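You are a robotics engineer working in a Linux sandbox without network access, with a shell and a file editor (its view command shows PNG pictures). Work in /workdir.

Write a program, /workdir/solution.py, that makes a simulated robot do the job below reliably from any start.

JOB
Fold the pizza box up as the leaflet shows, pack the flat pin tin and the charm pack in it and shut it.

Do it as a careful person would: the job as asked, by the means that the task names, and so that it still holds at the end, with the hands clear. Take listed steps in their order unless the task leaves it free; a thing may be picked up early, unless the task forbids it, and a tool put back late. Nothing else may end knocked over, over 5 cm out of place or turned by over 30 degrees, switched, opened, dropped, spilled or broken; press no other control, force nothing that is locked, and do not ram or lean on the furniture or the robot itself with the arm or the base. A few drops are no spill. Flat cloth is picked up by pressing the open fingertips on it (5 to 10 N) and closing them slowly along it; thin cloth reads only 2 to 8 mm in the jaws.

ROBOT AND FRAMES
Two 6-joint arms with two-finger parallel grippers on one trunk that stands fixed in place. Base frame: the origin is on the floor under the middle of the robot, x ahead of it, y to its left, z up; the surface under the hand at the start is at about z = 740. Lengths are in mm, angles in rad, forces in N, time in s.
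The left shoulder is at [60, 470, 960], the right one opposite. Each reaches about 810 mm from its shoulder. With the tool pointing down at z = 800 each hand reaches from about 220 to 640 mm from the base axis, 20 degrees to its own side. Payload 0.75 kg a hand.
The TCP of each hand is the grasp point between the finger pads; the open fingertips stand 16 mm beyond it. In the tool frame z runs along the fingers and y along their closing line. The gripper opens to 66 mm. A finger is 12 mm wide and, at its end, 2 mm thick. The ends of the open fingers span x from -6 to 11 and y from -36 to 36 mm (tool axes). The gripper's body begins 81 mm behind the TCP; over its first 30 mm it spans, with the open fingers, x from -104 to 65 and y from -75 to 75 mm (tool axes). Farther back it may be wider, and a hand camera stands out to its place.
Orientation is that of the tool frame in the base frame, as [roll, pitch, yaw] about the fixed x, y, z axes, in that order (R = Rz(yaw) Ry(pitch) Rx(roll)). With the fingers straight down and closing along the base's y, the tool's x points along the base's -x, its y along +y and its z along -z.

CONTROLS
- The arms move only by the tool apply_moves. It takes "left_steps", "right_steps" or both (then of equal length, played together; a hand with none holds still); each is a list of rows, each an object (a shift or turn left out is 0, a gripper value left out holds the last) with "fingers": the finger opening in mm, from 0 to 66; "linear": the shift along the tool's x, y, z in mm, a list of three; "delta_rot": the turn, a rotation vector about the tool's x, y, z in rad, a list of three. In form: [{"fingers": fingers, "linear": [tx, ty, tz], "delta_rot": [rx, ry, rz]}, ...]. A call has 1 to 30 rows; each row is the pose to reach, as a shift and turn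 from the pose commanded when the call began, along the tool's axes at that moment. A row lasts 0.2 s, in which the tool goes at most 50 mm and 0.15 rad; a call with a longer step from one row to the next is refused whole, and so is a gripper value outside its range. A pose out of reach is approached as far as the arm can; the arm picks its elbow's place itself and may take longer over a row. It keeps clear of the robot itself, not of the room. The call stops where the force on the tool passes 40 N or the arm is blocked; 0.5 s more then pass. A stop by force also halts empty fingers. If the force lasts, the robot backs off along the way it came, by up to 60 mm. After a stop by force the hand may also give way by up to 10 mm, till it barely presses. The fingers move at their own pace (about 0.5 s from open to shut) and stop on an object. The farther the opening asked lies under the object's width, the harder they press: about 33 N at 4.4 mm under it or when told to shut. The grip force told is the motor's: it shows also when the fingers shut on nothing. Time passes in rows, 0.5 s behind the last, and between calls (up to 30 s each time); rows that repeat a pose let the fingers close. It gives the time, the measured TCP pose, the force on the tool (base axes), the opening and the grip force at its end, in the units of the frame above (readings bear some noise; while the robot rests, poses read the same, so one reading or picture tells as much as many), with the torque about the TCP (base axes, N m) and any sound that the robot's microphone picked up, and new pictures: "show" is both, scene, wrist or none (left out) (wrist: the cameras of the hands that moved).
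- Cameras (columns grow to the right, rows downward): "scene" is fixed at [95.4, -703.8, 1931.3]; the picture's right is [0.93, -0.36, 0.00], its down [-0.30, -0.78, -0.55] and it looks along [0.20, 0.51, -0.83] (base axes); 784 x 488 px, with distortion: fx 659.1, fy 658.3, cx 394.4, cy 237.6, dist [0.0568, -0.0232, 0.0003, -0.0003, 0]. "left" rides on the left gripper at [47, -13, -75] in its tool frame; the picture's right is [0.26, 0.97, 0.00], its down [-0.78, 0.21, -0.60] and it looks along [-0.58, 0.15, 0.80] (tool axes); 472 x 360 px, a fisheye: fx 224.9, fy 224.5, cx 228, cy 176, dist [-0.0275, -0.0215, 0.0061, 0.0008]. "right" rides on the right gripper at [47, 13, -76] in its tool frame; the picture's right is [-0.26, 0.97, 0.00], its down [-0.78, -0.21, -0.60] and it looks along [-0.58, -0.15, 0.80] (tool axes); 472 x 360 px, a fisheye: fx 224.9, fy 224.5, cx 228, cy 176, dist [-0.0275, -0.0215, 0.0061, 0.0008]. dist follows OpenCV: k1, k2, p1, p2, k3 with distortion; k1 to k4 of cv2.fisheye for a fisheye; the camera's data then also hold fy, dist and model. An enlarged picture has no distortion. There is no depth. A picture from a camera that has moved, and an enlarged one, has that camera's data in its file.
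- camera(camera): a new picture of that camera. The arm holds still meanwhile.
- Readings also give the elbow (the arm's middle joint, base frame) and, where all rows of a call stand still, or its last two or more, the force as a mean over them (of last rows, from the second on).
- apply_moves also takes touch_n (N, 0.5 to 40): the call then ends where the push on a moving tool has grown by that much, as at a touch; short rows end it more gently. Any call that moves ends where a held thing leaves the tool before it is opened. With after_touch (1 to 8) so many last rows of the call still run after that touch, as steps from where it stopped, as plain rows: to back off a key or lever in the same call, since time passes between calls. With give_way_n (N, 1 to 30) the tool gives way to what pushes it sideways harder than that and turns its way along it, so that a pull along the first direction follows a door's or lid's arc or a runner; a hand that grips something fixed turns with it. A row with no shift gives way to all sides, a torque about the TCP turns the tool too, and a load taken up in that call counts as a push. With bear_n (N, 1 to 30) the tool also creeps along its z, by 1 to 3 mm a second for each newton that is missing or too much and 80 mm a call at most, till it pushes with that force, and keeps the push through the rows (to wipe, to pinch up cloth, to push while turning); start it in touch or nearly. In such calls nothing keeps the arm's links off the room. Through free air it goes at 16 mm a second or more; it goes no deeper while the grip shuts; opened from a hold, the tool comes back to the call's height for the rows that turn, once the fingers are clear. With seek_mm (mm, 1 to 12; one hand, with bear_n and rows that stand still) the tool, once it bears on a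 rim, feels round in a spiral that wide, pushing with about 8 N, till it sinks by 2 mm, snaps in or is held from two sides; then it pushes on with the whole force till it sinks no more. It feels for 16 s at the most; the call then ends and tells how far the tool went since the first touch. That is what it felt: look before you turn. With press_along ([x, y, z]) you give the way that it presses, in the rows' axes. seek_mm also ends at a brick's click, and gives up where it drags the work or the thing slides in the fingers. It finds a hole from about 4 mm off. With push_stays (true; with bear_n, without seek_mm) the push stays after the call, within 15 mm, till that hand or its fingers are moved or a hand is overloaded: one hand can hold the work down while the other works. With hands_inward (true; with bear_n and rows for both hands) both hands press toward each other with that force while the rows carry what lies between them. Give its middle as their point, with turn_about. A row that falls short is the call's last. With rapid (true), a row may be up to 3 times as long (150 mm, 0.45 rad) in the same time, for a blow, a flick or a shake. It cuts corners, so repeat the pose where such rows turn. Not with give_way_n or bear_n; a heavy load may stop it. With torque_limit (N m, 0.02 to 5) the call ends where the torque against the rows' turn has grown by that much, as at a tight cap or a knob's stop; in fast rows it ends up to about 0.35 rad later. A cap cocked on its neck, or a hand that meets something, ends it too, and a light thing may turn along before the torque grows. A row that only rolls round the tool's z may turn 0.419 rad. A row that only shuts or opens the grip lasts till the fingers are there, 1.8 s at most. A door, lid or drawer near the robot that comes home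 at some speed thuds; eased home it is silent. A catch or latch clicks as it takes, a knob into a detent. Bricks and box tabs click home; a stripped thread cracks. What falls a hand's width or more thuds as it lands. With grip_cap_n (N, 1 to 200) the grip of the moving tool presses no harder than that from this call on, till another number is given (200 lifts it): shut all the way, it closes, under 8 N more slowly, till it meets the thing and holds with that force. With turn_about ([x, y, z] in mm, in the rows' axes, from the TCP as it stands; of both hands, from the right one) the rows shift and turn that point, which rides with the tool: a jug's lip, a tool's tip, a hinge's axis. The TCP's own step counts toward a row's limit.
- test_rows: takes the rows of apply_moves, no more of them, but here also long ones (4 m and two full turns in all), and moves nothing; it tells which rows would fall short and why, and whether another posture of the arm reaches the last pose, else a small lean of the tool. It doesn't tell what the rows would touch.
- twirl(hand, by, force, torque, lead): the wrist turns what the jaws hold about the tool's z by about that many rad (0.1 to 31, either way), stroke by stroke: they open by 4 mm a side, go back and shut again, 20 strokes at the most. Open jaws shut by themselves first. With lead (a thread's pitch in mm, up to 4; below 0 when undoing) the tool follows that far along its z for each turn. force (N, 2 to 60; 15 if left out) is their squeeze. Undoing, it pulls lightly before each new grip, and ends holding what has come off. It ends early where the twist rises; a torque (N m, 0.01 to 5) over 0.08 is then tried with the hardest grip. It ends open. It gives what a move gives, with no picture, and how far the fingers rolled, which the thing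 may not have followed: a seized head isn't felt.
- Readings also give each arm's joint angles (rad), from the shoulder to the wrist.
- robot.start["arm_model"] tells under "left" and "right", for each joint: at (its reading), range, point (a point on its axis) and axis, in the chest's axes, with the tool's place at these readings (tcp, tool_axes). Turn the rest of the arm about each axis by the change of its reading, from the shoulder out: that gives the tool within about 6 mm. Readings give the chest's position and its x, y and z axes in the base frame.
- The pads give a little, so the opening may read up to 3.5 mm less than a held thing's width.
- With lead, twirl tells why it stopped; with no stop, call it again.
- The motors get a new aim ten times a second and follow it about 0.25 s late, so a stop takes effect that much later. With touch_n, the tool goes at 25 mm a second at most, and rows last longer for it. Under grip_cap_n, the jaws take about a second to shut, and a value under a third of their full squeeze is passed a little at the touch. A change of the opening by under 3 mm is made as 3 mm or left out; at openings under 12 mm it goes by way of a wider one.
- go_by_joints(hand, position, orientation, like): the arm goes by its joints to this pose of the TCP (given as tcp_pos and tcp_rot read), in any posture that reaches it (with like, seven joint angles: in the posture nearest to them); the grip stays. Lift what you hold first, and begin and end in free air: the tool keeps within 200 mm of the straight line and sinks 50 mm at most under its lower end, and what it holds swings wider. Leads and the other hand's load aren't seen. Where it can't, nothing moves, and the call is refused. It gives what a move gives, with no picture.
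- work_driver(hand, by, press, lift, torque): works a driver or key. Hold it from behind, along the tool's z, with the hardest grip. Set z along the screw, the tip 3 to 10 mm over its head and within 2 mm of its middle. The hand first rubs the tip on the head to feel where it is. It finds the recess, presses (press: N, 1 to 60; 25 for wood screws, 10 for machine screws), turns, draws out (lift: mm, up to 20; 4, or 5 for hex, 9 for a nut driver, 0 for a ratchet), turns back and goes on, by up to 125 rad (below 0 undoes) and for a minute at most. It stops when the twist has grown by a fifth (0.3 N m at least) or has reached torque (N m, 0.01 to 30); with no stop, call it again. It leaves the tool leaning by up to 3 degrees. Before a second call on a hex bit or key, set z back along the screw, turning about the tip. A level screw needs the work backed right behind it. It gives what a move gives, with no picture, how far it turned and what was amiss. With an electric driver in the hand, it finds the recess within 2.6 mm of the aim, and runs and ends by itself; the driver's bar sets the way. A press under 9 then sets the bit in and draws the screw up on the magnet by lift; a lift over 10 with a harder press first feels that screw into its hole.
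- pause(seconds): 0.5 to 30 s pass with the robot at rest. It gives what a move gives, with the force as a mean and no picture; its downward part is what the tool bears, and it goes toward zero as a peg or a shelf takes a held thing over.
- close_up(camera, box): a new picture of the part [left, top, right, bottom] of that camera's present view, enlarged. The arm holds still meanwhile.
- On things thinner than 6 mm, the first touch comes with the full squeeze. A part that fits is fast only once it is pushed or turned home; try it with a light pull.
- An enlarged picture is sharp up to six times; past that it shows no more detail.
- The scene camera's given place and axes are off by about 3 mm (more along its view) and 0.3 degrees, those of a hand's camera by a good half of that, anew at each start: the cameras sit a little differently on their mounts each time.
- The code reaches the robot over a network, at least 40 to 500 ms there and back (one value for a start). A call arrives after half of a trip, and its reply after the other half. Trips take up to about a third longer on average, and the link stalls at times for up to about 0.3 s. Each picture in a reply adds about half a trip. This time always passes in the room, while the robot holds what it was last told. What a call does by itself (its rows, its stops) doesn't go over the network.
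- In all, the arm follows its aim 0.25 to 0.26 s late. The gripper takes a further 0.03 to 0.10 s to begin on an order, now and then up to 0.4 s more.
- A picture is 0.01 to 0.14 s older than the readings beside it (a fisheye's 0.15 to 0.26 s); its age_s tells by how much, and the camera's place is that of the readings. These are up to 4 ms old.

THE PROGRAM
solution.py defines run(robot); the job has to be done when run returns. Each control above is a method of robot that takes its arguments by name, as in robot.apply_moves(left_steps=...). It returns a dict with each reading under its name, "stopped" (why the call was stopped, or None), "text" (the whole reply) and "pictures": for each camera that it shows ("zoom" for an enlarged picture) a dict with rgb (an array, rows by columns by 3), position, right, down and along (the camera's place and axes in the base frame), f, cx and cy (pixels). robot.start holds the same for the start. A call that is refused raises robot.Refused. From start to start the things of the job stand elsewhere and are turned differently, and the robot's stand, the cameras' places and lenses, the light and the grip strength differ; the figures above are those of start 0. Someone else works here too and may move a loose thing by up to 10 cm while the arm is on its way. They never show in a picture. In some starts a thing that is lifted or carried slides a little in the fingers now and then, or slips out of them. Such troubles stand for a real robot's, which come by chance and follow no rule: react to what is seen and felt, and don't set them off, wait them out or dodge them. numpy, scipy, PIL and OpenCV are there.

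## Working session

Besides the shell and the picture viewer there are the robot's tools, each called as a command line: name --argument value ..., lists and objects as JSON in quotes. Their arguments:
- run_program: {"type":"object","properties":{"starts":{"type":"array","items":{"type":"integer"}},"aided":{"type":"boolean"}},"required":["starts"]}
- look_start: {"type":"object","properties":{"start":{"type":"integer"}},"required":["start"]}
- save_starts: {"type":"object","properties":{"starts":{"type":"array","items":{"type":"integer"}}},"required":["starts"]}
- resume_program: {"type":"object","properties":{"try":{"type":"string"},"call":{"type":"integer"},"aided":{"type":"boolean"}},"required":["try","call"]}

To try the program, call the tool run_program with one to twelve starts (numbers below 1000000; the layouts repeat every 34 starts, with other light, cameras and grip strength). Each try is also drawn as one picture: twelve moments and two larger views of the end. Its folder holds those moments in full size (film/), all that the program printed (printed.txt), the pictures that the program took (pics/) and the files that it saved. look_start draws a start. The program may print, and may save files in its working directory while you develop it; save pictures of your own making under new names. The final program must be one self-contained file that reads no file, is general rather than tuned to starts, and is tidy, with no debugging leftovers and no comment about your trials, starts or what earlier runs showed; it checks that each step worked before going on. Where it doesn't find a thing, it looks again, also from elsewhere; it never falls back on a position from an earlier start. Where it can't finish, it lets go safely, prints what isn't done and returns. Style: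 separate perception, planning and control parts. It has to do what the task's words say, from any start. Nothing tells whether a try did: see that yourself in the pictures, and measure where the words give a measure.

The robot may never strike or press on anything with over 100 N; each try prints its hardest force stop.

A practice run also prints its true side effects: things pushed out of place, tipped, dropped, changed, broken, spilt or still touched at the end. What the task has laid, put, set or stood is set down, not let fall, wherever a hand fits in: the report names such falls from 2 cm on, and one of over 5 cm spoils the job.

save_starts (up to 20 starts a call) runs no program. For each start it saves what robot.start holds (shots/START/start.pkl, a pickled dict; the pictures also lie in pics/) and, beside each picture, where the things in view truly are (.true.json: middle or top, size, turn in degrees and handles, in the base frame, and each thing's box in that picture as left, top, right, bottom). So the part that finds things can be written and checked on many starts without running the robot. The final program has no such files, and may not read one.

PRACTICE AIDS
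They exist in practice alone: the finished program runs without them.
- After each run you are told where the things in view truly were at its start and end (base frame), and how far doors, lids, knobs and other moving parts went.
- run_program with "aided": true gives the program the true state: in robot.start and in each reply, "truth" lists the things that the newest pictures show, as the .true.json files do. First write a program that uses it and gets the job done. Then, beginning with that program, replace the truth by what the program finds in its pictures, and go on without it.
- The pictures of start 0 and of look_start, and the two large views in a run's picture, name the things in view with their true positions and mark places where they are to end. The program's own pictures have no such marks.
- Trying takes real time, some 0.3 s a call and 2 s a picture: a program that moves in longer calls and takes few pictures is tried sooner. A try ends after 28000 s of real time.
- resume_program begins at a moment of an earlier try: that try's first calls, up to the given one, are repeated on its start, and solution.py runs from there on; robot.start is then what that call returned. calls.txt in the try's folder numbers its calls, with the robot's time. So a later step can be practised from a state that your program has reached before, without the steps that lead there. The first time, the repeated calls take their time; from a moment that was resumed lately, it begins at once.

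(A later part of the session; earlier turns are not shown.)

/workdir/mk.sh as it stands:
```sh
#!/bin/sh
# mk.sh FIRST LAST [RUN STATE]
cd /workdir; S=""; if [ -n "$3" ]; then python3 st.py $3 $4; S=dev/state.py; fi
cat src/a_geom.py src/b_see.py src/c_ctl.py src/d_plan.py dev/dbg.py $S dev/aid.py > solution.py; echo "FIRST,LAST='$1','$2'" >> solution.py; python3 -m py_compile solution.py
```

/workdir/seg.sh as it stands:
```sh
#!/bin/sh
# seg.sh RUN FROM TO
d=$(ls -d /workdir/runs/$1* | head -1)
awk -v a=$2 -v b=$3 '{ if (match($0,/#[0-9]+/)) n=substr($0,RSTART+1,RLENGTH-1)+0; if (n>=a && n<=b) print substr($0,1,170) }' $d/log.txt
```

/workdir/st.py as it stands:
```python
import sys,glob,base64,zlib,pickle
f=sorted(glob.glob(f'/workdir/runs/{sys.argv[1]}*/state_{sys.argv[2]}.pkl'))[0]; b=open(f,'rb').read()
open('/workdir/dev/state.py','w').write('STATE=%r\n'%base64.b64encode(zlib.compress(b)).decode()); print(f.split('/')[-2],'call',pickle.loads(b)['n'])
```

resume_program --try "134_start32" --call 210 --aided true

```text
start 32: the program ran to its end; ended at 632 s after 86 calls; force stops 0; side effects: none; picture: runs/135_start32/film.png
truly, at the start (base frame, mm): pizza box middle [390.0, -90.0, 741.0], turned -180.0 degrees; flat pin tin middle [443.0, 258.0, 756.0], turned 75.0 degrees; pizza box inside top [390.0, -92.0, 743.0], turned -180.0 degrees; charm pack middle [351.0, 275.0, 756.0], turned 84.0 degrees; pizza box right side middle [274.0, -90.0, 741.0], turned to 0.0 degrees (shut 90.0, open 0.0); pizza box front wall middle [390.0, 31.0, 741.0], turned to -0.0 degrees (shut 90.0, open 0.0); pizza box right front ear middle [274.0, 32.0, 741.0], turned to -0.0 degrees (shut 90.0, open 0.0); pizza box back wall middle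 [390.0, -212.0, 741.0], turned to -0.0 degrees (shut 90.0, open 0.0); notions board middle [397.0, 267.0, 744.0], turned 79.0 degrees; pizza box right back ear middle [274.0, -211.0, 741.0], turned to 0.0 degrees (shut 90.0, open 0.0); pizza box wall top middle [390.0, 59.0, 741.0], turned to -0.0 degrees (shut 90.0, open 0.0); pizza box left side middle [506.0, -90.0, 741.0], turned to 0.0 degrees (shut 90.0, open 0.0); pizza box inner wall middle [390.0, 86.0, 741.0], turned to 0.0 degrees (shut 90.0, open 0.0); pizza box left front ear middle [506.0, 32.0, 741.0], turned to -0.0 degrees (shut 90.0, open 0.0); pizza box left back ear middle [506.0, -211.0, 741.0], turned to 0.0 degrees (shut 90.0, open 0.0); pizza box lid middle [390.0, -328.0, 741.0], turned to 0.0 degrees (shut 90.0, open 0.0)
truly, at the end (base frame, mm): pizza box middle [402.0, -40.0, 741.0], turned -179.0 degrees; flat pin tin middle [443.0, 258.0, 756.0], turned 75.0 degrees; pizza box inside top [402.0, -41.0, 743.0], turned -179.0 degrees; charm pack middle [351.0, 275.0, 756.0], turned 84.0 degrees; pizza box wall top middle [400.0, 54.0, 790.0], turned to 94.2 degrees (shut 90.0, open 0.0); pizza box lid flap middle [408.0, -325.0, 892.0], turned to 55.9 degrees (shut 90.0, open 0.0); pizza box inner wall middle [400.0, 50.0, 766.0], turned to 85.0 degrees (shut 90.0, open 0.0); pizza box front wall middle [400.0, 57.0, 766.0], turned to 89.5 degrees (shut 90.0, open 0.0); pizza box lid middle [406.0, -254.0, 816.0], turned to 16.7 degrees (shut 90.0, open 0.0); pizza box left side middle [493.0, -38.0, 766.0], turned to 90.0 degrees (shut 90.0, open 0.0); pizza box right side middle [310.0, -42.0, 766.0], turned to 89.7 degrees (shut 90.0, open 0.0); pizza box left lid wing middle [491.0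, -243.0, 833.0], turned to 94.8 degrees (shut 90.0, open 0.0); pizza box right lid wing middle [320.0, -247.0, 833.0], turned to 93.9 degrees (shut 90.0, open 0.0); pizza box left back ear middle [468.0, -133.0, 766.0], turned to 86.5 degrees (shut 90.0, open 0.0); pizza box right back ear middle [340.0, -135.0, 766.0], turned to 88.0 degrees (shut 90.0, open 0.0); pizza box back wall middle [404.0, -159.0, 750.0], turned to 21.2 degrees (shut 90.0, open 0.0)
truly, parts that move: pizza box right side turns from 90 (shut) to 0 (open) degrees: 0 at the start, 0 to 150.3 on the way, 89.7 at the end; pizza box front wall turns from 90 (shut) to 0 (open) degrees: -0 at the start, -0 to 90 on the way, 89.5 at the end; pizza box right front ear turns from 90 (shut) to 0 (open) degrees: -0 at the start, -32.4 to 164.6 on the way, 89.6 at the end; pizza box back wall turns from 90 (shut) to 0 (open) degrees: -0 at the start, -0 to 66.3 on the way, 21.2 at the end; pizza box right back ear turns from 90 (shut) to 0 (open) degrees: 0 at the start, -32.8 to 162 on the way, 88 at the end; pizza box wall top turns from 90 (shut) to 0 (open) degrees: -0 at the start, -0 to 97.3 on the way, 94.2 at the end; pizza box left side turns from 90 (shut) to 0 (open) degrees: 0 at the start, 0 to 151.4 on the way, 90 at the end; pizza box inner wall turns from 90 (shut) to 0 (open) degrees: 0 at the start, 0 to 110.6 on the way, 85 at the end
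```

```bash
cd /workdir && ./seg.sh 135_start32 262 300 | cut -c1-160
```

```text
  #263 S8 twist r n440 q0.75 h0.91 T [403. -45.] 0.2 E [ 1.2  1.  -0.4] lid=4(-2) flap=56(-0)
#264 l go [  0. -55.  78.] err [ 1.2  2.7 -0.6] F [-6. 11.  2.] o 65.8
  #266 S9 hold l n297 q0.84 T [403. -45.] 0.2 E [ 0.8  2.3 -0.3] 
#267 l hold [  0. -55.   3.] err [ 1.7 -0.1  0.2] F [-3.  4. 22.] o 65.8
#268 r go [ 119. -218.   95.] err [-3.5 -0.  -3.9] F [-14.  -5.   1.] o 65.5
  #270 S10 sweep r n274 q0.64 T [403. -45.] 0.2 E [-0.2 -0.4 -0.1] 
#271 r sweep [  54. -218.    8.] err [-0.9 -1.4 -0.4] F [ 4. -3. 18.] o 65.0
#272 r sweep [ 104. -218.   94.] err [-0.2  1.  -2.3] F [-1. -1. -7.] o 65.5
#273 r go [  -0. -243.  135.] err [0.9 0.2 2. ] F [10.  4. -1.] o 65.5
  #275 S11 sweep r n384 q0.68 h0.66 T [402. -46.] -0.4 E [ 1.6  0.8 -0.3] back wall=0(+1) wing+=95(+2)
#276 r go [-118. -218.   95.] err [1.5 0.  1.8] F [5. 2. 3.] o 65.5
  #278 S12 sweep r n310 q0.70 T [402. -46.] -0.4 E [ 0.8 -0.1 -0.5] 
#279 r sweep [ -54. -218.    8.] err [-0.  -1.6 -1.5] F [-10.  -5.  10.] o 65.8
#280 r sweep [-105. -218.   94.] err [-1.  -0.1 -3.1] F [-2. -2. -8.] o 65.5
#281 r go [  -0. -243.  135.] err [-3.7  1.1  0.4] F [-9. -3. -0.] o 65.5
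  #283 S13 sweep r n394 q0.63 h0.56 T [403. -46.] 1.4 E [-0.5 -0.5 -0.3] wing-=94(+4)
== state fold_lid_rim at call 283 clock 588.3
===== fold_back
#284 l go [ 0. 42. 78.] err [2.4 2.1 0.9] F [ 2. -2.  4.] o 43.7
  #286 S14 hold l n278 q0.89 T [402. -45.] 1.3 E [ 0.5  1.5 -0.3] 
#287 l hold [ 0. 42.  3.] err [ 0.7 -1.1  0. ] F [-8.  6. 20.] o 43.7
#288 r go [  -0. -396.  100.] err [-1.   0.9  0.3] F [ 2. -1.  3.] o 0.0
#289 r raise_lid [  -0. -322.    3.] err [ 0.2  1.6 -1. ] F [ 6. -2. -7.] o 0.0
#292 r raise_lid [  -0. -104.   79.] err [-0.3  0.3 -2.9] F [-2. -4. -5.] o 0.0
#293 r raise_lid [  -0. -319.   81.] err [ 0.1 -1.5 -2.4] F [-2.  1. -7.] o 0.0
#294 l release [ 0. 42. 93.] err [0.  2.  0.1] F [-1.  1. -8.] o 43.7
  #296 S15 raise_lid l n328 q0.83 h0.83 T [402. -40.] 1.2 E [ 0.5  1.  -0.2] back wall=21(+1) lid=17(-1)
== state fold_back at call 296 clock 631.2
```

```bash
cd /workdir && for d in runs/13[04]_*; do if grep -q "missed the charm\|missed the flat" $d/log.txt; then echo "## $d"; awk '/===== pack_things/{f=1} /===== shut/{f=0} f' $d/log.txt | grep -E "things|PRINT" | cut -c1-200; fi; done
```

```text
## runs/130_start29
===== pack_things
  #287 S59 things [0.93, 0.88] [('flat pin tin', [516.0, 240.0, 762.0], [1.5, 1.5], -1), ('charm pack', [422.0, 220.0, 762.0], [-1.0, -1.0], -2)]
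  #296 S61 things [0.98, 0.42] [('flat pin tin', [364.0, -41.0, 762.0], [3.5, 4.0], 2)]
  #299 S62 things [0.57, 0.81] [('charm pack', [424.0, 220.0, 762.0], [0.5, -1.0], -2)]
PRINT Trying again to pack the charm pack: the jaws missed the charm pack
  #316 S65 things [0.51, 0.94] [('charm pack', [496.0, 252.0, 762.0], [2.5, -0.5], -1)]
  #319 S66 things [0.48, 0.95] [('charm pack', [496.0, 253.0, 762.0], [2.5, 1.0], -1)]
  #328 S68 things [0.98, 0.95] [('flat pin tin', [365.0, -41.0, 762.0], [4.0, 4.0], -2), ('charm pack', [436.0, -44.0, 762.0], [3.5, 1.0], 0)]
== state pack_things at call 328 clock 734.2
## runs/134_start36
===== pack_things
  #284 S59 things [0.98, 0.93] [('flat pin tin', [389.0, 284.0, 762.0], [2.0, -1.5], -1), ('charm pack', [365.0, 192.0, 762.0], [2.0, -4.5], -2)]
  #293 S61 things [0.96, 0.43] [('flat pin tin', [370.0, -42.0, 762.0], [1.5, 3.5], 1)]
  #296 S62 things [0.7, 0.94] [('flat pin tin', [366.0, -41.0, 762.0], [-1.5, 5.0], 1), ('charm pack', [366.0, 193.0, 762.0], [2.5, -2.0], -2)]
PRINT Trying again to pack the charm pack: the jaws missed the charm pack
  #313 S65 things [0.64, 0.89] [('charm pack', [377.0, 262.0, 762.0], [3.0, -1.0], -1)]
  #316 S66 things [0.45, 0.96] [('charm pack', [377.0, 260.0, 762.0], [3.0, -2.5], -1)]
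  #325 S68 things [0.96, 0.93] [('flat pin tin', [370.0, -44.0, 762.0], [1.5, 1.0], 1), ('charm pack', [438.0, -41.0, 762.0], [-0.5, 0.0], -2)]
== state pack_things at call 325 clock 791.4
```

```bash
cd /workdir && for r in 134_start35 134_start37 134_start38; do d=$(ls -d runs/$r*); echo "## $d"; awk '/===== fold_sides/{f=1} /===== fold_ears/{f=0} f' $d/log.txt | grep -E "sweep|insist|PRINT|crease_far" | head -22| cut -c1-150; done
```

```text
## runs/134_start35
  #49 S11 crease_far r n167 q0.72 T [ 410. -105.] -1.1 E [-0.6  2.5  0.2] side+=10(-0)
  #57 S13 sweep r n204 q0.74 T [ 410. -105.] -1.0 E [-0.8  0.6  0.2] 
#59 r sweep [ 55. -30.  23.] err [-14.   -0.1 -12.9] F [6. 2. 3.] o 66.0
#60 r sweep [111. -30. 103.] err [-0.2 -1.7  4.1] F [-2. -1. -7.] o 66.0
  #63 S14 sweep r n267 q0.60 h0.22 T [ 403. -107.] -3.9 E [1.6 3.6 0.2] side+=21(-9)
  #66 S15 sweep rr n594 q0.70 h0.64 MORE T [ 403. -107.] -3.7 E [1.8 2.3 0.2] 
  #69 S16 sweep r n207 q0.73 T [ 403. -107.] -3.9 E [0.3 1.9 0.6] side+=21(+5)
#71 r sweep [ 55. -30.  23.] err [2.8 3.4 4.5] F [11.  4.  9.] o 66.0
#72 r insist [ 55. -30.  23.] err [0.4 3.3 2.3] F [ 4. -4. 15.] o 66.0
#73 r insist [ 55. -30.  23.] err [-0.8  3.2  0.9] F [17.  6. 18.] o 66.0
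#74 r insist [ 55. -30.  23.] err [-1.7  3.3 -0.4] F [18.  5. 21.] o 66.0
#75 r insist [ 55. -30.  23.] err [-2.7  2.9 -1.4] F [20.  7. 24.] o 66.0
#76 r insist [ 55. -30.  23.] err [-3.8  2.7 -2.8] F [13.  2. 22.] o 66.0
#77 r sweep [111. -30. 103.] err [ 1.3 -0.6  1.6] F [-2. -1. -7.] o 66.0
  #80 S17 sweep r n259 q0.71 h0.68 T [ 398. -108.] -6.0 E [1.  3.4 0.5] side+=90(+0) front ear+=-26(+9) back ear+=-26(+3)
  #111 S24 sweep r n229 q0.88 T [ 404. -108.] -0.3 E [ 1.4 -0.5  0.1] front ear+=-26(+8)
#113 r sweep [-55. -30.  23.] err [ 1.2 -0.1  3.9] F [-18. -12.  19.] o 66.0
#114 r insist [-55. -30.  23.] err [ 3.1 -0.2  2. ] F [-14.  -8.  18.] o 66.0
#115 r insist [-55. -30.  23.] err [ 4.6 -0.1  0.3] F [-14.  -5.  20.] o 66.0
#116 r insist [-55. -30.  23.] err [ 5.4 -0.3 -1.1] F [-14.  -5.  21.] o 66.0
#117 r sweep [-111.  -30.  103.] err [0.5 2.2 2.9] F [-1. -2. -8.] o 65.7
  #120 S25 sweep r n260 q0.70 h0.89 T [ 410. -107.] 1.8 E [-0.7  1.3  0. ] side-=87(+0) front ear-=-17(-0) front ear+=-26(+7) back ear-=-17(-0)
## runs/134_start37
  #52 S12 crease_far r n165 q0.64 T [ 402. -108.] 0.5 E [ 2.2  2.3 -0.2] side+=10(+0)
  #60 S14 sweep r n205 q0.49 T [ 403. -108.] 0.5 E [1.4 1.3 0. ] 
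#62 r sweep [ 55. -30.  23.] err [-16.   -1.5 -18.5] F [ 7.  5. -1.] o 66.0
#63 r sweep [111. -30. 103.] err [ 1.8 -0.5  0.5] F [-3. -0. -7.] o 66.0
  #66 S15 sweep r n254 q0.52 h0.31 T [ 394. -110.] -2.5 E [9.7 3.7 3.1] side+=23(-13)
  #69 S16 sweep rr n575 q0.62 h0.46 MORE T [ 394. -110.] -2.5 E [ 2.8  1.8 -0.3] side+=23(-6)
  #72 S17 sweep rrr n904 q0.58 h0.49 MORE T [ 394. -110.] -2.6 E [ 2.8  1.6 -0.3] side+=23(-6)
  #75 S18 sweep r n201 q0.67 T [ 394. -110.] -2.7 E [ 1.9  1.7 -0. ] side+=23(+5)
#76 r sweep [ 55. -30.  23.] err [3.  1.8 5. ] F [18.  8. 11.] o 66.0
#77 r insist [ 55. -30.  23.] err [1.6 1.9 3.2] F [15.  5. 17.] o 66.0
#78 r insist [ 55. -30.  23.] err [-0.3  1.6  1.6] F [12.  1. 20.] o 66.0
#79 r insist [ 55. -30.  23.] err [-1.1  1.6  0.2] F [17.  4. 24.] o 66.0
#80 r insist [ 55. -30.  23.] err [-2.4  1.6 -1. ] F [14.  1. 25.] o 66.0
#81 r sweep [111. -30. 103.] err [-0.2  0.5  1.2] F [-2. -0. -7.] o 66.0
  #84 S19 sweep r n247 q0.66 h0.75 T [ 392. -110.] -3.5 E [ 1.4  2.  -0.2] side+=88(+1) front ear+=-20(+0) back ear+=-21(+1)
  #115 S26 sweep r n232 q0.88 T [ 402. -105.] -0.7 E [ 1.7  0.4 -0.6] 
#117 r sweep [-55. -30.  23.] err [0.7 0.7 3.4] F [-19. -12.  19.] o 66.0
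#118 r insist [-55. -30.  23.] err [2.1 1.  1.8] F [-19. -10.  19.] o 66.0
#119 r insist [-55. -30.  23.] err [3.5 0.8 0.1] F [-18.  -6.  21.] o 66.0
#120 r insist [-55. -30.  23.] err [ 4.   1.  -1.3] F [-19.  -7.  22.] o 66.0
#121 r sweep [-111.  -30.  103.] err [-0.3  3.4  0.5] F [-1. -3. -8.] o 66.0
  #124 S27 sweep r n242 q0.74 h0.91 T [ 408. -105.] 1.2 E [ 0.5  1.7 -0.5] side-=87(+5) front ear-=-17(-0) back ear-=-17(+0)
## runs/134_start38
  #57 S13 crease_far r n170 q0.70 T [413. -99.] -2.1 E [-2.3 -0.  -0.1] side+=15(-5)
  #65 S15 sweep r n205 q0.65 T [413. -99.] -2.2 E [-2.5  0.7 -0. ] 
#67 r sweep [ 55. -30.  23.] err [ 2.7 -2.1  3. ] F [12.  2. 12.] o 66.0
#68 r insist [ 55. -30.  23.] err [ 1.2 -2.3  1.1] F [ 8. -3. 16.] o 66.0
#69 r insist [ 55. -30.  23.] err [-0.1 -2.4 -0.3] F [ 7. -2. 19.] o 66.0
#70 r insist [ 55. -30.  23.] err [-0.7 -2.4 -1.3] F [13.  0. 20.] o 66.0
#71 r insist [ 55. -30.  23.] err [-2.  -3.  -2.2] F [ 7. -2. 21.] o 66.1
#72 r insist [ 55. -30.  23.] err [-2.7 -2.6 -3.4] F [15.  0. 24.] o 66.0
#73 r sweep [111. -30. 103.] err [-0.2 -1.   2.5] F [ 1. -0. -6.] o 66.0
  #76 S16 sweep r n263 q0.65 h0.81 T [ 406. -101.] -5.1 E [-0.8  2.  -0.3] side+=90(+0) front ear+=-21(+1) back ear+=-22(+1)
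  #107 S23 sweep r n233 q0.86 T [ 407. -105.] -0.3 E [-0.6 -1.2 -0.3] 
#109 r sweep [-55. -30.  23.] err [ 0.2 -0.3  2.8] F [-19. -11.  18.] o 66.0
#110 r insist [-55. -30.  23.] err [ 2.6 -0.2  0.8] F [-13.  -5.  18.] o 66.0
#111 r insist [-55. -30.  23.] err [ 3.8 -0.1 -0.8] F [-17.  -7.  19.] o 66.0
#112 r insist [-55. -30.  23.] err [ 4.4 -0.1 -2. ] F [-22.  -8.  23.] o 66.1
#113 r insist [-55. -30.  23.] err [ 5.1 -0.  -3.4] F [-16.  -5.  20.] o 66.0
#114 r sweep [-111.  -30.  103.] err [2.6 0.6 2.1] F [ 1.  0. -7.] o 66.0
  #117 S24 sweep r n257 q0.74 h0.91 T [ 414. -105.] 2.4 E [-2.2 -0.2 -0.4] side-=90(+0) front ear-=-24(+7) back ear-=-24(+7)
```

```bash
cd /workdir && ./mk.sh calibrate finish
```

```text
(no output)
```

run_program --starts '[39,40,41,42,43,44,52,60]' --aided true

```text
start 39: the program ran to its end; ended at 702 s after 350 calls; force stops 0; side effects: none; picture: runs/136_start39/film.png
truly, at the start (base frame, mm): pizza box middle [440.0, -140.0, 741.0], turned 180.0 degrees; flat pin tin middle [447.0, 266.0, 756.0], turned 148.0 degrees; pizza box inside top [440.0, -142.0, 743.0], turned 180.0 degrees; charm pack middle [403.0, 183.0, 756.0], turned 157.0 degrees; notions board middle [425.0, 224.0, 744.0], turned 152.0 degrees; pizza box right front ear middle [324.0, -18.0, 741.0], turned to -0.0 degrees (shut 90.0, open 0.0); pizza box inner wall middle [440.0, 36.0, 741.0], turned to 0.0 degrees (shut 90.0, open 0.0); pizza box wall top middle [440.0, 9.0, 741.0], turned to -0.0 degrees (shut 90.0, open 0.0); pizza box right side middle [324.0, -140.0, 741.0], turned to 0.0 degrees (shut 90.0, open 0.0); pizza box front wall middle [440.0, -19.0, 741.0], turned to -0.0 degrees (shut 90.0, open 0.0); pizza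 box right back ear middle [324.0, -261.0, 741.0], turned to 0.0 degrees (shut 90.0, open 0.0); pizza box back wall middle [440.0, -262.0, 741.0], turned to -0.0 degrees (shut 90.0, open 0.0); pizza box left front ear middle [556.0, -18.0, 741.0], turned to -0.0 degrees (shut 90.0, open 0.0); pizza box right lid wing middle [334.0, -381.0, 741.0], turned to 0.0 degrees (shut 90.0, open 0.0); pizza box left side middle [556.0, -140.0, 741.0], turned to 0.0 degrees (shut 90.0, open 0.0); pizza box lid middle [440.0, -378.0, 741.0], turned to 0.0 degrees (shut 90.0, open 0.0)
truly, at the end (base frame, mm): notions board middle [426.0, 224.0, 744.0], turned 152.0 degrees; pizza box wall top middle [404.0, 53.0, 790.0], turned to 93.5 degrees (shut 90.0, open 0.0); pizza box front wall middle [404.0, 57.0, 766.0], turned to 89.4 degrees (shut 90.0, open 0.0); pizza box inner wall middle [404.0, 50.0, 766.0], turned to 85.7 degrees (shut 90.0, open 0.0); pizza box lid middle [407.0, -47.0, 788.0], turned to 94.0 degrees (shut 90.0, open 0.0); pizza box right side middle [315.0, -42.0, 766.0], turned to 89.7 degrees (shut 90.0, open 0.0); pizza box right lid wing middle [320.0, -47.0, 769.0], turned to 92.2 degrees (shut 90.0, open 0.0); pizza box back wall middle [409.0, -138.0, 766.0], turned to 87.5 degrees (shut 90.0, open 0.0); pizza box left side middle [498.0, -38.0, 766.0], turned to 89.7 degrees (shut 90.0, open 0.0); pizza box leaflet middle [745.0, -110.0, 873.0], turned -85.0 degrees
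truly, parts that move: pizza box right front ear turns from 90 (shut) to 0 (open) degrees: -0 at the start, -33.6 to 161.6 on the way, 89.6 at the end; pizza box inner wall turns from 90 (shut) to 0 (open) degrees: 0 at the start, 0 to 110.6 on the way, 85.7 at the end; pizza box wall top turns from 90 (shut) to 0 (open) degrees: -0 at the start, -0.1 to 97 on the way, 93.5 at the end; pizza box right side turns from 90 (shut) to 0 (open) degrees: 0 at the start, -0.2 to 150.8 on the way, 89.7 at the end; pizza box front wall turns from 90 (shut) to 0 (open) degrees: -0 at the start, -0 to 90.5 on the way, 89.4 at the end; pizza box right back ear turns from 90 (shut) to 0 (open) degrees: 0 at the start, -33.9 to 164.2 on the way, 89.4 at the end; pizza box back wall turns from 90 (shut) to 0 (open) degrees: -0 at the start, -0 to 90.5 on the way, 87.5 at the end; pizza box left front ear turns from 90 (shut) to 0 (open) degrees: -0 at the start, -37.8 to 165.5 on the way, 89.6 at the end

start 40: the program ran to its end; ended at 834 s after 348 calls; force stops 0; side effects: none; picture: runs/136_start40/film.png
truly, at the start (base frame, mm): pizza box middle [390.0, -90.0, 741.0], turned 180.0 degrees; flat pin tin middle [320.0, 224.0, 756.0], turned -109.0 degrees; pizza box inside top [390.0, -92.0, 743.0], turned 180.0 degrees; charm pack middle [411.0, 200.0, 756.0], turned -100.0 degrees; pizza box right side middle [274.0, -90.0, 741.0], turned to 0.0 degrees (shut 90.0, open 0.0); pizza box right back ear middle [274.0, -211.0, 741.0], turned to 0.0 degrees (shut 90.0, open 0.0); pizza box back wall middle [390.0, -212.0, 741.0], turned to -0.0 degrees (shut 90.0, open 0.0); notions board middle [365.0, 212.0, 744.0], turned -105.0 degrees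; pizza box inner wall middle [390.0, 86.0, 741.0], turned to 0.0 degrees (shut 90.0, open 0.0); pizza box wall top middle [390.0, 59.0, 741.0], turned to -0.0 degrees (shut 90.0, open 0.0); pizza box right front ear middle [274.0, 32.0, 741.0], turned to -0.0 degrees (shut 90.0, open 0.0); pizza box front wall middle [390.0, 31.0, 741.0], turned to -0.0 degrees (shut 90.0, open 0.0); pizza box left side middle [506.0, -90.0, 741.0], turned to 0.0 degrees (shut 90.0, open 0.0); pizza box left back ear middle [506.0, -211.0, 741.0], turned to 0.0 degrees (shut 90.0, open 0.0); pizza box right lid wing middle [284.0, -331.0, 741.0], turned to 0.0 degrees (shut 90.0, open 0.0); pizza box lid middle [390.0, -328.0, 741.0], turned to 0.0 degrees (shut 90.0, open 0.0)
truly, at the end (base frame, mm): notions board middle [366.0, 211.0, 744.0], turned -105.0 degrees; pizza box wall top middle [406.0, 50.0, 790.0], turned to 94.1 degrees (shut 90.0, open 0.0); pizza box front wall middle [406.0, 54.0, 766.0], turned to 89.4 degrees (shut 90.0, open 0.0); pizza box inner wall middle [406.0, 47.0, 766.0], turned to 85.0 degrees (shut 90.0, open 0.0); pizza box lid middle [408.0, -50.0, 789.0], turned to 93.5 degrees (shut 90.0, open 0.0); pizza box right side middle [316.0, -44.0, 766.0], turned to 89.8 degrees (shut 90.0, open 0.0); pizza box right lid wing middle [322.0, -48.0, 770.0], turned to 93.2 degrees (shut 90.0, open 0.0); pizza box left side middle [499.0, -42.0, 766.0], turned to 90.2 degrees (shut 90.0, open 0.0); pizza box back wall middle [409.0, -141.0, 766.0], turned to 87.5 degrees (shut 90.0, open 0.0); pizza box leaflet middle [703.0, -148.0, 873.0], turned -93.0 degrees
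truly, parts that move: pizza box right side turns from 90 (shut) to 0 (open) degrees: 0 at the start, -0.3 to 150.3 on the way, 89.8 at the end; pizza box right back ear turns from 90 (shut) to 0 (open) degrees: 0 at the start, -33.4 to 165.3 on the way, 89.4 at the end; pizza box back wall turns from 90 (shut) to 0 (open) degrees: -0 at the start, -0.4 to 90.5 on the way, 87.5 at the end; pizza box inner wall turns from 90 (shut) to 0 (open) degrees: 0 at the start, 0 to 109.4 on the way, 85 at the end; pizza box wall top turns from 90 (shut) to 0 (open) degrees: -0 at the start, -0.1 to 97.2 on the way, 94.1 at the end; pizza box right front ear turns from 90 (shut) to 0 (open) degrees: -0 at the start, -33 to 162.2 on the way, 89.6 at the end; pizza box front wall turns from 90 (shut) to 0 (open) degrees: -0 at the start, -0 to 90.4 on the way, 89.4 at the end; pizza box left side turns from 90 (shut) to 0 (open) degrees: 0 at the start, 0 to 152.8 on the way, 90.2 at the end

start 41: the program ran to its end; ended at 700 s after 340 calls; force stops 0; side effects: none; picture: runs/136_start41/film.png
truly, at the start (base frame, mm): pizza box middle [440.0, -140.0, 741.0], turned 180.0 degrees; flat pin tin middle [423.0, 274.0, 756.0], turned -168.0 degrees; pizza box inside top [440.0, -142.0, 743.0], turned 180.0 degrees; charm pack middle [448.0, 183.0, 756.0], turned -159.0 degrees; notions board middle [435.0, 229.0, 744.0], turned -164.0 degrees; pizza box right side middle [324.0, -140.0, 741.0], turned to 0.0 degrees (shut 90.0, open 0.0); pizza box right back ear middle [324.0, -261.0, 741.0], turned to 0.0 degrees (shut 90.0, open 0.0); pizza box back wall middle [440.0, -262.0, 741.0], turned to -0.0 degrees (shut 90.0, open 0.0); pizza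 box inner wall middle [440.0, 36.0, 741.0], turned to 0.0 degrees (shut 90.0, open 0.0); pizza box right front ear middle [324.0, -18.0, 741.0], turned to -0.0 degrees (shut 90.0, open 0.0); pizza box front wall middle [440.0, -19.0, 741.0], turned to -0.0 degrees (shut 90.0, open 0.0); pizza box left side middle [556.0, -140.0, 741.0], turned to 0.0 degrees (shut 90.0, open 0.0); pizza box right lid wing middle [334.0, -381.0, 741.0], turned to 0.0 degrees (shut 90.0, open 0.0); pizza box wall top middle [440.0, 9.0, 741.0], turned to -0.0 degrees (shut 90.0, open 0.0); pizza box left back ear middle [556.0, -261.0, 741.0], turned to 0.0 degrees (shut 90.0, open 0.0); pizza box lid middle [440.0, -378.0, 741.0], turned to 0.0 degrees (shut 90.0, open 0.0)
truly, at the end (base frame, mm): pizza box middle [401.0, -41.0, 741.0], turned 179.0 degrees; notions board middle [438.0, 227.0, 744.0], turned -165.0 degrees; pizza box wall top middle [403.0, 53.0, 791.0], turned to 90.2 degrees (shut 90.0, open 0.0); pizza box front wall middle [403.0, 56.0, 766.0], turned to 89.4 degrees (shut 90.0, open 0.0); pizza box inner wall middle [402.0, 49.0, 766.0], turned to 88.9 degrees (shut 90.0, open 0.0); pizza box lid middle [401.0, -48.0, 788.0], turned to 93.7 degrees (shut 90.0, open 0.0); pizza box right side middle [309.0, -39.0, 766.0], turned to 89.4 degrees (shut 90.0, open 0.0); pizza box left side middle [492.0, -42.0, 766.0], turned to 90.5 degrees (shut 90.0, open 0.0); pizza box back wall middle [400.0, -138.0, 766.0], turned to 87.5 degrees (shut 90.0, open 0.0)
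truly, parts that move: pizza box right side turns from 90 (shut) to 0 (open) degrees: 0 at the start, 0 to 150.7 on the way, 89.4 at the end; pizza box right back ear turns from 90 (shut) to 0 (open) degrees: 0 at the start, -34 to 161.2 on the way, 89.4 at the end; pizza box back wall turns from 90 (shut) to 0 (open) degrees: -0 at the start, -0 to 90.5 on the way, 87.5 at the end; pizza box inner wall turns from 90 (shut) to 0 (open) degrees: 0 at the start, 0 to 109.2 on the way, 88.9 at the end; pizza box right front ear turns from 90 (shut) to 0 (open) degrees: -0 at the start, -33.6 to 160.3 on the way, 89.6 at the end; pizza box front wall turns from 90 (shut) to 0 (open) degrees: -0 at the start, -0 to 90.5 on the way, 89.4 at the end; pizza box left side turns from 90 (shut) to 0 (open) degrees: 0 at the start, 0 to 150.8 on the way, 90.5 at the end; pizza box right lid wing turns from 90 (shut) to 0 (open) degrees: 0 at the start, 0 to 172 on the way, 93.1 at the end

start 42: the program ran to its end; ended at 796 s after 345 calls; force stops 0; side effects: none; picture: runs/136_start42/film.png
truly, at the start (base frame, mm): pizza box middle [390.0, -140.0, 741.0], turned 180.0 degrees; flat pin tin middle [430.0, 236.0, 756.0], turned 176.0 degrees; pizza box inside top [390.0, -142.0, 743.0], turned 180.0 degrees; charm pack middle [430.0, 142.0, 756.0], turned -175.0 degrees; notions board middle [430.0, 189.0, 744.0], turned -180.0 degrees; pizza box inner wall middle [390.0, 36.0, 741.0], turned to 0.0 degrees (shut 90.0, open 0.0); pizza box wall top middle [390.0, 9.0, 741.0], turned to -0.0 degrees (shut 90.0, open 0.0); pizza box right side middle [274.0, -140.0, 741.0], turned to 0.0 degrees (shut 90.0, open 0.0); pizza box front wall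 middle [390.0, -19.0, 741.0], turned to -0.0 degrees (shut 90.0, open 0.0); pizza box right front ear middle [274.0, -18.0, 741.0], turned to -0.0 degrees (shut 90.0, open 0.0); pizza box right back ear middle [274.0, -261.0, 741.0], turned to 0.0 degrees (shut 90.0, open 0.0); pizza box left front ear middle [506.0, -18.0, 741.0], turned to -0.0 degrees (shut 90.0, open 0.0); pizza box back wall middle [390.0, -262.0, 741.0], turned to -0.0 degrees (shut 90.0, open 0.0); pizza box left side middle [506.0, -140.0, 741.0], turned to 0.0 degrees (shut 90.0, open 0.0); pizza box left back ear middle [506.0, -261.0, 741.0], turned to 0.0 degrees (shut 90.0, open 0.0); pizza box lid middle [390.0, -378.0, 741.0], turned to 0.0 degrees (shut 90.0, open 0.0)
truly, at the end (base frame, mm): notions board middle [431.0, 188.0, 744.0], turned 180.0 degrees; pizza box wall top middle [404.0, 54.0, 790.0], turned to 92.7 degrees (shut 90.0, open 0.0); pizza box front wall middle [404.0, 57.0, 766.0], turned to 89.4 degrees (shut 90.0, open 0.0); pizza box inner wall middle [404.0, 50.0, 766.0], turned to 86.5 degrees (shut 90.0, open 0.0); pizza box lid flap middle [404.0, 45.0, 767.0], turned to 86.1 degrees (shut 90.0, open 0.0); pizza box lid middle [403.0, -47.0, 789.0], turned to 93.6 degrees (shut 90.0, open 0.0); pizza box right side middle [311.0, -39.0, 766.0], turned to 89.6 degrees (shut 90.0, open 0.0); pizza box right lid wing middle [317.0, -43.0, 769.0], turned to 93.9 degrees (shut 90.0, open 0.0); pizza box left side middle [494.0, -41.0, 766.0], turned to 90.5 degrees (shut 90.0, open 0.0); pizza box back wall middle [402.0, -138.0, 766.0], turned to 87.5 degrees (shut 90.0, open 0.0); pizza box leaflet middle [755.0, -213.0, 873.0], turned -87.0 degrees
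truly, parts that move: pizza box inner wall turns from 90 (shut) to 0 (open) degrees: 0 at the start, 0 to 111.1 on the way, 86.5 at the end; pizza box wall top turns from 90 (shut) to 0 (open) degrees: -0 at the start, -0 to 97.9 on the way, 92.7 at the end; pizza box right side turns from 90 (shut) to 0 (open) degrees: 0 at the start, 0 to 153.4 on the way, 89.6 at the end; pizza box front wall turns from 90 (shut) to 0 (open) degrees: -0 at the start, -0 to 90.5 on the way, 89.4 at the end; pizza box right front ear turns from 90 (shut) to 0 (open) degrees: -0 at the start, -44.7 to 163 on the way, 89.6 at the end; pizza box right back ear turns from 90 (shut) to 0 (open) degrees: 0 at the start, -45.1 to 161.9 on the way, 89.4 at the end; pizza box left front ear turns from 90 (shut) to 0 (open) degrees: -0 at the start, -38.1 to 165.2 on the way, 89.6 at the end; pizza box back wall turns from 90 (shut) to 0 (open) degrees: -0 at the start, -0 to 90.5 on the way, 87.5 at the end

start 43: the program ran to its end; ended at 756 s after 340 calls; force stops 0; side effects: none; picture: runs/136_start43/film.png
truly, at the start (base frame, mm): pizza box middle [440.0, -90.0, 741.0], turned 180.0 degrees; flat pin tin middle [435.0, 209.0, 756.0], turned 30.0 degrees; pizza box inside top [440.0, -92.0, 743.0], turned 180.0 degrees; charm pack middle [383.0, 287.0, 756.0], turned 39.0 degrees; pizza box right side middle [324.0, -90.0, 741.0], turned to 0.0 degrees (shut 90.0, open 0.0); pizza box back wall middle [440.0, -212.0, 741.0], turned to -0.0 degrees (shut 90.0, open 0.0); pizza box right back ear middle [324.0, -211.0, 741.0], turned to 0.0 degrees (shut 90.0, open 0.0); notions board middle [409.0, 248.0, 744.0], turned 34.0 degrees; pizza box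 left side middle [556.0, -90.0, 741.0], turned to 0.0 degrees (shut 90.0, open 0.0); pizza box front wall middle [440.0, 31.0, 741.0], turned to -0.0 degrees (shut 90.0, open 0.0); pizza box left back ear middle [556.0, -211.0, 741.0], turned to 0.0 degrees (shut 90.0, open 0.0); pizza box right front ear middle [324.0, 32.0, 741.0], turned to -0.0 degrees (shut 90.0, open 0.0); pizza box lid middle [440.0, -328.0, 741.0], turned to 0.0 degrees (shut 90.0, open 0.0); pizza box wall top middle [440.0, 59.0, 741.0], turned to -0.0 degrees (shut 90.0, open 0.0); pizza box right lid wing middle [334.0, -331.0, 741.0], turned to 0.0 degrees (shut 90.0, open 0.0); pizza box inner wall middle [440.0, 86.0, 741.0], turned to 0.0 degrees (shut 90.0, open 0.0)
truly, at the end (base frame, mm): notions board middle [414.0, 246.0, 744.0], turned 34.0 degrees; pizza box wall top middle [401.0, 51.0, 790.0], turned to 93.6 degrees (shut 90.0, open 0.0); pizza box front wall middle [401.0, 54.0, 766.0], turned to 89.4 degrees (shut 90.0, open 0.0); pizza box inner wall middle [401.0, 47.0, 766.0], turned to 85.6 degrees (shut 90.0, open 0.0); pizza box lid middle [401.0, -50.0, 789.0], turned to 93.6 degrees (shut 90.0, open 0.0); pizza box right side middle [310.0, -43.0, 766.0], turned to 89.7 degrees (shut 90.0, open 0.0); pizza box left side middle [492.0, -43.0, 766.0], turned to 90.9 degrees (shut 90.0, open 0.0); pizza box back wall middle [401.0, -141.0, 766.0], turned to 87.5 degrees (shut 90.0, open 0.0)
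truly, parts that move: pizza box right side turns from 90 (shut) to 0 (open) degrees: 0 at the start, -0.4 to 151 on the way, 89.7 at the end; pizza box back wall turns from 90 (shut) to 0 (open) degrees: -0 at the start, -0 to 90.5 on the way, 87.5 at the end; pizza box right back ear turns from 90 (shut) to 0 (open) degrees: 0 at the start, -35.3 to 161.9 on the way, 89.4 at the end; pizza box left side turns from 90 (shut) to 0 (open) degrees: 0 at the start, 0 to 152.3 on the way, 90.9 at the end; pizza box front wall turns from 90 (shut) to 0 (open) degrees: -0 at the start, -0 to 90.5 on the way, 89.4 at the end; pizza box left back ear turns from 90 (shut) to 0 (open) degrees: 0 at the start, -40.6 to 164.5 on the way, 89.5 at the end; pizza box right front ear turns from 90 (shut) to 0 (open) degrees: -0 at the start, -34.9 to 161.6 on the way, 89.6 at the end; pizza box lid turns from 90 (shut) to 0 (open) degrees: 0 at the start, -1.5 to 93.6 on the way, 93.6 at the end

start 44: the program ran to its end; ended at 706 s after 348 calls; force stops 0; side effects: none; picture: runs/136_start44/film.png
truly, at the start (base frame, mm): pizza box middle [390.0, -90.0, 741.0], turned -180.0 degrees; flat pin tin middle [307.0, 198.0, 756.0], turned -19.0 degrees; pizza box inside top [390.0, -92.0, 743.0], turned -180.0 degrees; charm pack middle [332.0, 289.0, 756.0], turned -10.0 degrees; notions board middle [320.0, 244.0, 744.0], turned -15.0 degrees; pizza box inner wall middle [390.0, 86.0, 741.0], turned to 0.0 degrees (shut 90.0, open 0.0); pizza box wall top middle [390.0, 59.0, 741.0], turned to -0.0 degrees (shut 90.0, open 0.0); pizza box right side middle [274.0, -90.0, 741.0], turned to 0.0 degrees (shut 90.0, open 0.0); pizza box front wall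 middle [390.0, 31.0, 741.0], turned to -0.0 degrees (shut 90.0, open 0.0); pizza box right front ear middle [274.0, 32.0, 741.0], turned to -0.0 degrees (shut 90.0, open 0.0); pizza box right back ear middle [274.0, -211.0, 741.0], turned to 0.0 degrees (shut 90.0, open 0.0); pizza box left front ear middle [506.0, 32.0, 741.0], turned to -0.0 degrees (shut 90.0, open 0.0); pizza box back wall middle [390.0, -212.0, 741.0], turned to -0.0 degrees (shut 90.0, open 0.0); pizza box left side middle [506.0, -90.0, 741.0], turned to 0.0 degrees (shut 90.0, open 0.0); pizza box right lid wing middle [284.0, -331.0, 741.0], turned to 0.0 degrees (shut 90.0, open 0.0); pizza box left back ear middle [506.0, -211.0, 741.0], turned to 0.0 degrees (shut 90.0, open 0.0)
truly, at the end (base frame, mm): notions board middle [321.0, 243.0, 744.0], turned -15.0 degrees; pizza box wall top middle [405.0, 51.0, 790.0], turned to 94.0 degrees (shut 90.0, open 0.0); pizza box front wall middle [405.0, 55.0, 766.0], turned to 89.4 degrees (shut 90.0, open 0.0); pizza box inner wall middle [405.0, 48.0, 766.0], turned to 85.2 degrees (shut 90.0, open 0.0); pizza box lid middle [403.0, -49.0, 788.0], turned to 93.8 degrees (shut 90.0, open 0.0); pizza box right side middle [312.0, -41.0, 766.0], turned to 89.7 degrees (shut 90.0, open 0.0); pizza box right lid wing middle [317.0, -45.0, 769.0], turned to 92.4 degrees (shut 90.0, open 0.0); pizza box left side middle [495.0, -43.0, 766.0], turned to 89.9 degrees (shut 90.0, open 0.0); pizza box back wall middle [402.0, -140.0, 766.0], turned to 87.5 degrees (shut 90.0, open 0.0); pizza box leaflet middle [751.0, -38.0, 873.0], turned -85.0 degrees
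truly, parts that move: pizza box inner wall turns from 90 (shut) to 0 (open) degrees: 0 at the start, 0 to 110.4 on the way, 85.2 at the end; pizza box wall top turns from 90 (shut) to 0 (open) degrees: -0 at the start, -0.1 to 97.4 on the way, 94 at the end; pizza box right side turns from 90 (shut) to 0 (open) degrees: 0 at the start, 0 to 151.2 on the way, 89.7 at the end; pizza box front wall turns from 90 (shut) to 0 (open) degrees: -0 at the start, -0.1 to 90.5 on the way, 89.4 at the end; pizza box right front ear turns from 90 (shut) to 0 (open) degrees: -0 at the start, -36.9 to 162.6 on the way, 89.6 at the end; pizza box right back ear turns from 90 (shut) to 0 (open) degrees: 0 at the start, -37.4 to 160.2 on the way, 89.4 at the end; pizza box left front ear turns from 90 (shut) to 0 (open) degrees: -0 at the start, -34.3 to 165.3 on the way, 89.6 at the end; pizza box back wall turns from 90 (shut) to 0 (open) degrees: -0 at the start, -0.1 to 90.5 on the way, 87.5 at the end

start 52: the program ran to its end; ended at 63 s after 44 calls; force stops 0; side effects: none; picture: runs/136_start52/film.png
truly, at the start (base frame, mm): pizza box middle [390.0, -140.0, 741.0], turned 180.0 degrees; flat pin tin middle [393.0, 244.0, 756.0], turned 137.0 degrees; pizza box inside top [390.0, -142.0, 743.0], turned 180.0 degrees; charm pack middle [334.0, 171.0, 756.0], turned 146.0 degrees; notions board middle [364.0, 207.0, 744.0], turned 141.0 degrees; pizza box inner wall middle [390.0, 36.0, 741.0], turned to 0.0 degrees (shut 90.0, open 0.0); pizza box wall top middle [390.0, 9.0, 741.0], turned to -0.0 degrees (shut 90.0, open 0.0); pizza box right side middle [274.0, -140.0, 741.0], turned to 0.0 degrees (shut 90.0, open 0.0); pizza box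 front wall middle [390.0, -19.0, 741.0], turned to -0.0 degrees (shut 90.0, open 0.0); pizza box right back ear middle [274.0, -261.0, 741.0], turned to 0.0 degrees (shut 90.0, open 0.0); pizza box back wall middle [390.0, -262.0, 741.0], turned to -0.0 degrees (shut 90.0, open 0.0); pizza box right front ear middle [274.0, -18.0, 741.0], turned to -0.0 degrees (shut 90.0, open 0.0); pizza box left front ear middle [506.0, -18.0, 741.0], turned to -0.0 degrees (shut 90.0, open 0.0); pizza box left side middle [506.0, -140.0, 741.0], turned to 0.0 degrees (shut 90.0, open 0.0); pizza box left back ear middle [506.0, -261.0, 741.0], turned to 0.0 degrees (shut 90.0, open 0.0); pizza box right lid wing middle [284.0, -381.0, 741.0], turned to 0.0 degrees (shut 90.0, open 0.0)
truly, at the end (base frame, mm): pizza box middle [390.0, -140.0, 741.0], turned 180.0 degrees; flat pin tin middle [393.0, 244.0, 756.0], turned 137.0 degrees; pizza box inside top [390.0, -142.0, 743.0], turned 180.0 degrees; charm pack middle [334.0, 171.0, 756.0], turned 146.0 degrees; pizza box back wall middle [390.0, -262.0, 741.0], turned to -0.0 degrees (shut 90.0, open 0.0); pizza box right back ear middle [274.0, -261.0, 741.0], turned to 0.0 degrees (shut 90.0, open 0.0); pizza box right side middle [274.0, -140.0, 741.0], turned to 0.0 degrees (shut 90.0, open 0.0); pizza box left back ear middle [506.0, -261.0, 741.0], turned to 0.0 degrees (shut 90.0, open 0.0); pizza box left side middle [506.0, -140.0, 741.0], turned to 0.0 degrees (shut 90.0, open 0.0); pizza box lid middle [390.0, -378.0, 741.0], turned to 0.0 degrees (shut 90.0, open 0.0); pizza box right lid wing middle [284.0, -381.0, 741.0], turned to 0.0 degrees (shut 90.0, open 0.0); pizza box front wall middle [390.0, -19.0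, 741.0], turned to -0.0 degrees (shut 90.0, open 0.0); pizza box left lid wing middle [496.0, -381.0, 741.0], turned to 0.0 degrees (shut 90.0, open 0.0); pizza box right front ear middle [274.0, -18.0, 741.0], turned to -0.0 degrees (shut 90.0, open 0.0); pizza box inner wall middle [390.0, 36.0, 741.0], turned to 0.0 degrees (shut 90.0, open 0.0); pizza box wall top middle [390.0, 9.0, 741.0], turned to -0.0 degrees (shut 90.0, open 0.0)
truly, parts that move: pizza box inner wall turns from 90 (shut) to 0 (open) degrees: 0 at the start, 0 to 0 on the way, 0 at the end; pizza box wall top turns from 90 (shut) to 0 (open) degrees: -0 at the start, -0 to -0 on the way, -0 at the end; pizza box right side turns from 90 (shut) to 0 (open) degrees: 0 at the start, 0 to 0 on the way, 0 at the end; pizza box front wall turns from 90 (shut) to 0 (open) degrees: -0 at the start, -0 to -0 on the way, -0 at the end; pizza box right back ear turns from 90 (shut) to 0 (open) degrees: 0 at the start, 0 to 0 on the way, 0 at the end; pizza box back wall turns from 90 (shut) to 0 (open) degrees: -0 at the start, -0 to -0 on the way, -0 at the end; pizza box right front ear turns from 90 (shut) to 0 (open) degrees: -0 at the start, -0 to -0 on the way, -0 at the end; pizza box left front ear turns from 90 (shut) to 0 (open) degrees: -0 at the start, -0 to -0 on the way, -0 at the end
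ind the {things[0].name}')
<run_path>.Unfinished: find the charm pack

start 60: the program ran to its end; ended at 763 s after 355 calls; force stops 0; side effects: none; picture: runs/136_start60/film.png
truly, at the start (base frame, mm): pizza box middle [440.0, -40.0, 741.0], turned 180.0 degrees; flat pin tin middle [447.0, 371.0, 756.0], turned 160.0 degrees; pizza box inside top [440.0, -42.0, 743.0], turned 180.0 degrees; charm pack middle [420.0, 281.0, 756.0], turned 169.0 degrees; pizza box right side middle [324.0, -40.0, 741.0], turned to 0.0 degrees (shut 90.0, open 0.0); pizza box right back ear middle [324.0, -161.0, 741.0], turned to 0.0 degrees (shut 90.0, open 0.0); notions board middle [433.0, 326.0, 744.0], turned 164.0 degrees; pizza box inner wall middle [440.0, 136.0, 741.0], turned to 0.0 degrees (shut 90.0, open 0.0); pizza box wall top middle [440.0, 109.0, 741.0], turned to -0.0 degrees (shut 90.0, open 0.0); pizza box right front ear middle [324.0, 82.0, 741.0], turned to -0.0 degrees (shut 90.0, open 0.0); pizza box back wall middle [440.0, -162.0, 741.0], turned to -0.0 degrees (shut 90.0, open 0.0); pizza box front wall middle [440.0, 81.0, 741.0], turned to -0.0 degrees (shut 90.0, open 0.0); pizza box right lid wing middle [334.0, -281.0, 741.0], turned to 0.0 degrees (shut 90.0, open 0.0); pizza box left side middle [556.0, -40.0, 741.0], turned to 0.0 degrees (shut 90.0, open 0.0); pizza box lid middle [440.0, -278.0, 741.0], turned to 0.0 degrees (shut 90.0, open 0.0); pizza box left back ear middle [556.0, -161.0, 741.0], turned to 0.0 degrees (shut 90.0, open 0.0)
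truly, at the end (base frame, mm): pizza box middle [403.0, -40.0, 741.0], turned 180.0 degrees; notions board middle [433.0, 326.0, 744.0], turned 164.0 degrees; pizza box wall top middle [404.0, 53.0, 790.0], turned to 93.0 degrees (shut 90.0, open 0.0); pizza box front wall middle [404.0, 57.0, 766.0], turned to 89.4 degrees (shut 90.0, open 0.0); pizza box inner wall middle [404.0, 49.0, 766.0], turned to 86.1 degrees (shut 90.0, open 0.0); pizza box lid middle [403.0, -47.0, 788.0], turned to 94.2 degrees (shut 90.0, open 0.0); pizza box right side middle [312.0, -40.0, 766.0], turned to 89.6 degrees (shut 90.0, open 0.0); pizza box right lid wing middle [318.0, -44.0, 768.0], turned to 94.1 degrees (shut 90.0, open 0.0); pizza box left side middle [495.0, -40.0, 766.0], turned to 89.8 degrees (shut 90.0, open 0.0); pizza box back wall middle [403.0, -138.0, 766.0], turned to 87.6 degrees (shut 90.0, open 0.0)
truly, parts that move: pizza box right side turns from 90 (shut) to 0 (open) degrees: 0 at the start, 0 to 150.6 on the way, 89.6 at the end; pizza box right back ear turns from 90 (shut) to 0 (open) degrees: 0 at the start, -33.8 to 163.9 on the way, 89.4 at the end; pizza box inner wall turns from 90 (shut) to 0 (open) degrees: 0 at the start, 0 to 109.9 on the way, 86.1 at the end; pizza box wall top turns from 90 (shut) to 0 (open) degrees: -0 at the start, -0 to 97.1 on the way, 93 at the end; pizza box right front ear turns from 90 (shut) to 0 (open) degrees: -0 at the start, -33.4 to 162.2 on the way, 89.6 at the end; pizza box back wall turns from 90 (shut) to 0 (open) degrees: -0 at the start, -0 to 90.5 on the way, 87.6 at the end; pizza box front wall turns from 90 (shut) to 0 (open) degrees: -0 at the start, -0 to 90.5 on the way, 89.4 at the end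; pizza box right lid wing turns from 90 (shut) to 0 (open) degrees: 0 at the start, 0 to 172 on the way, 94.1 at the end
```

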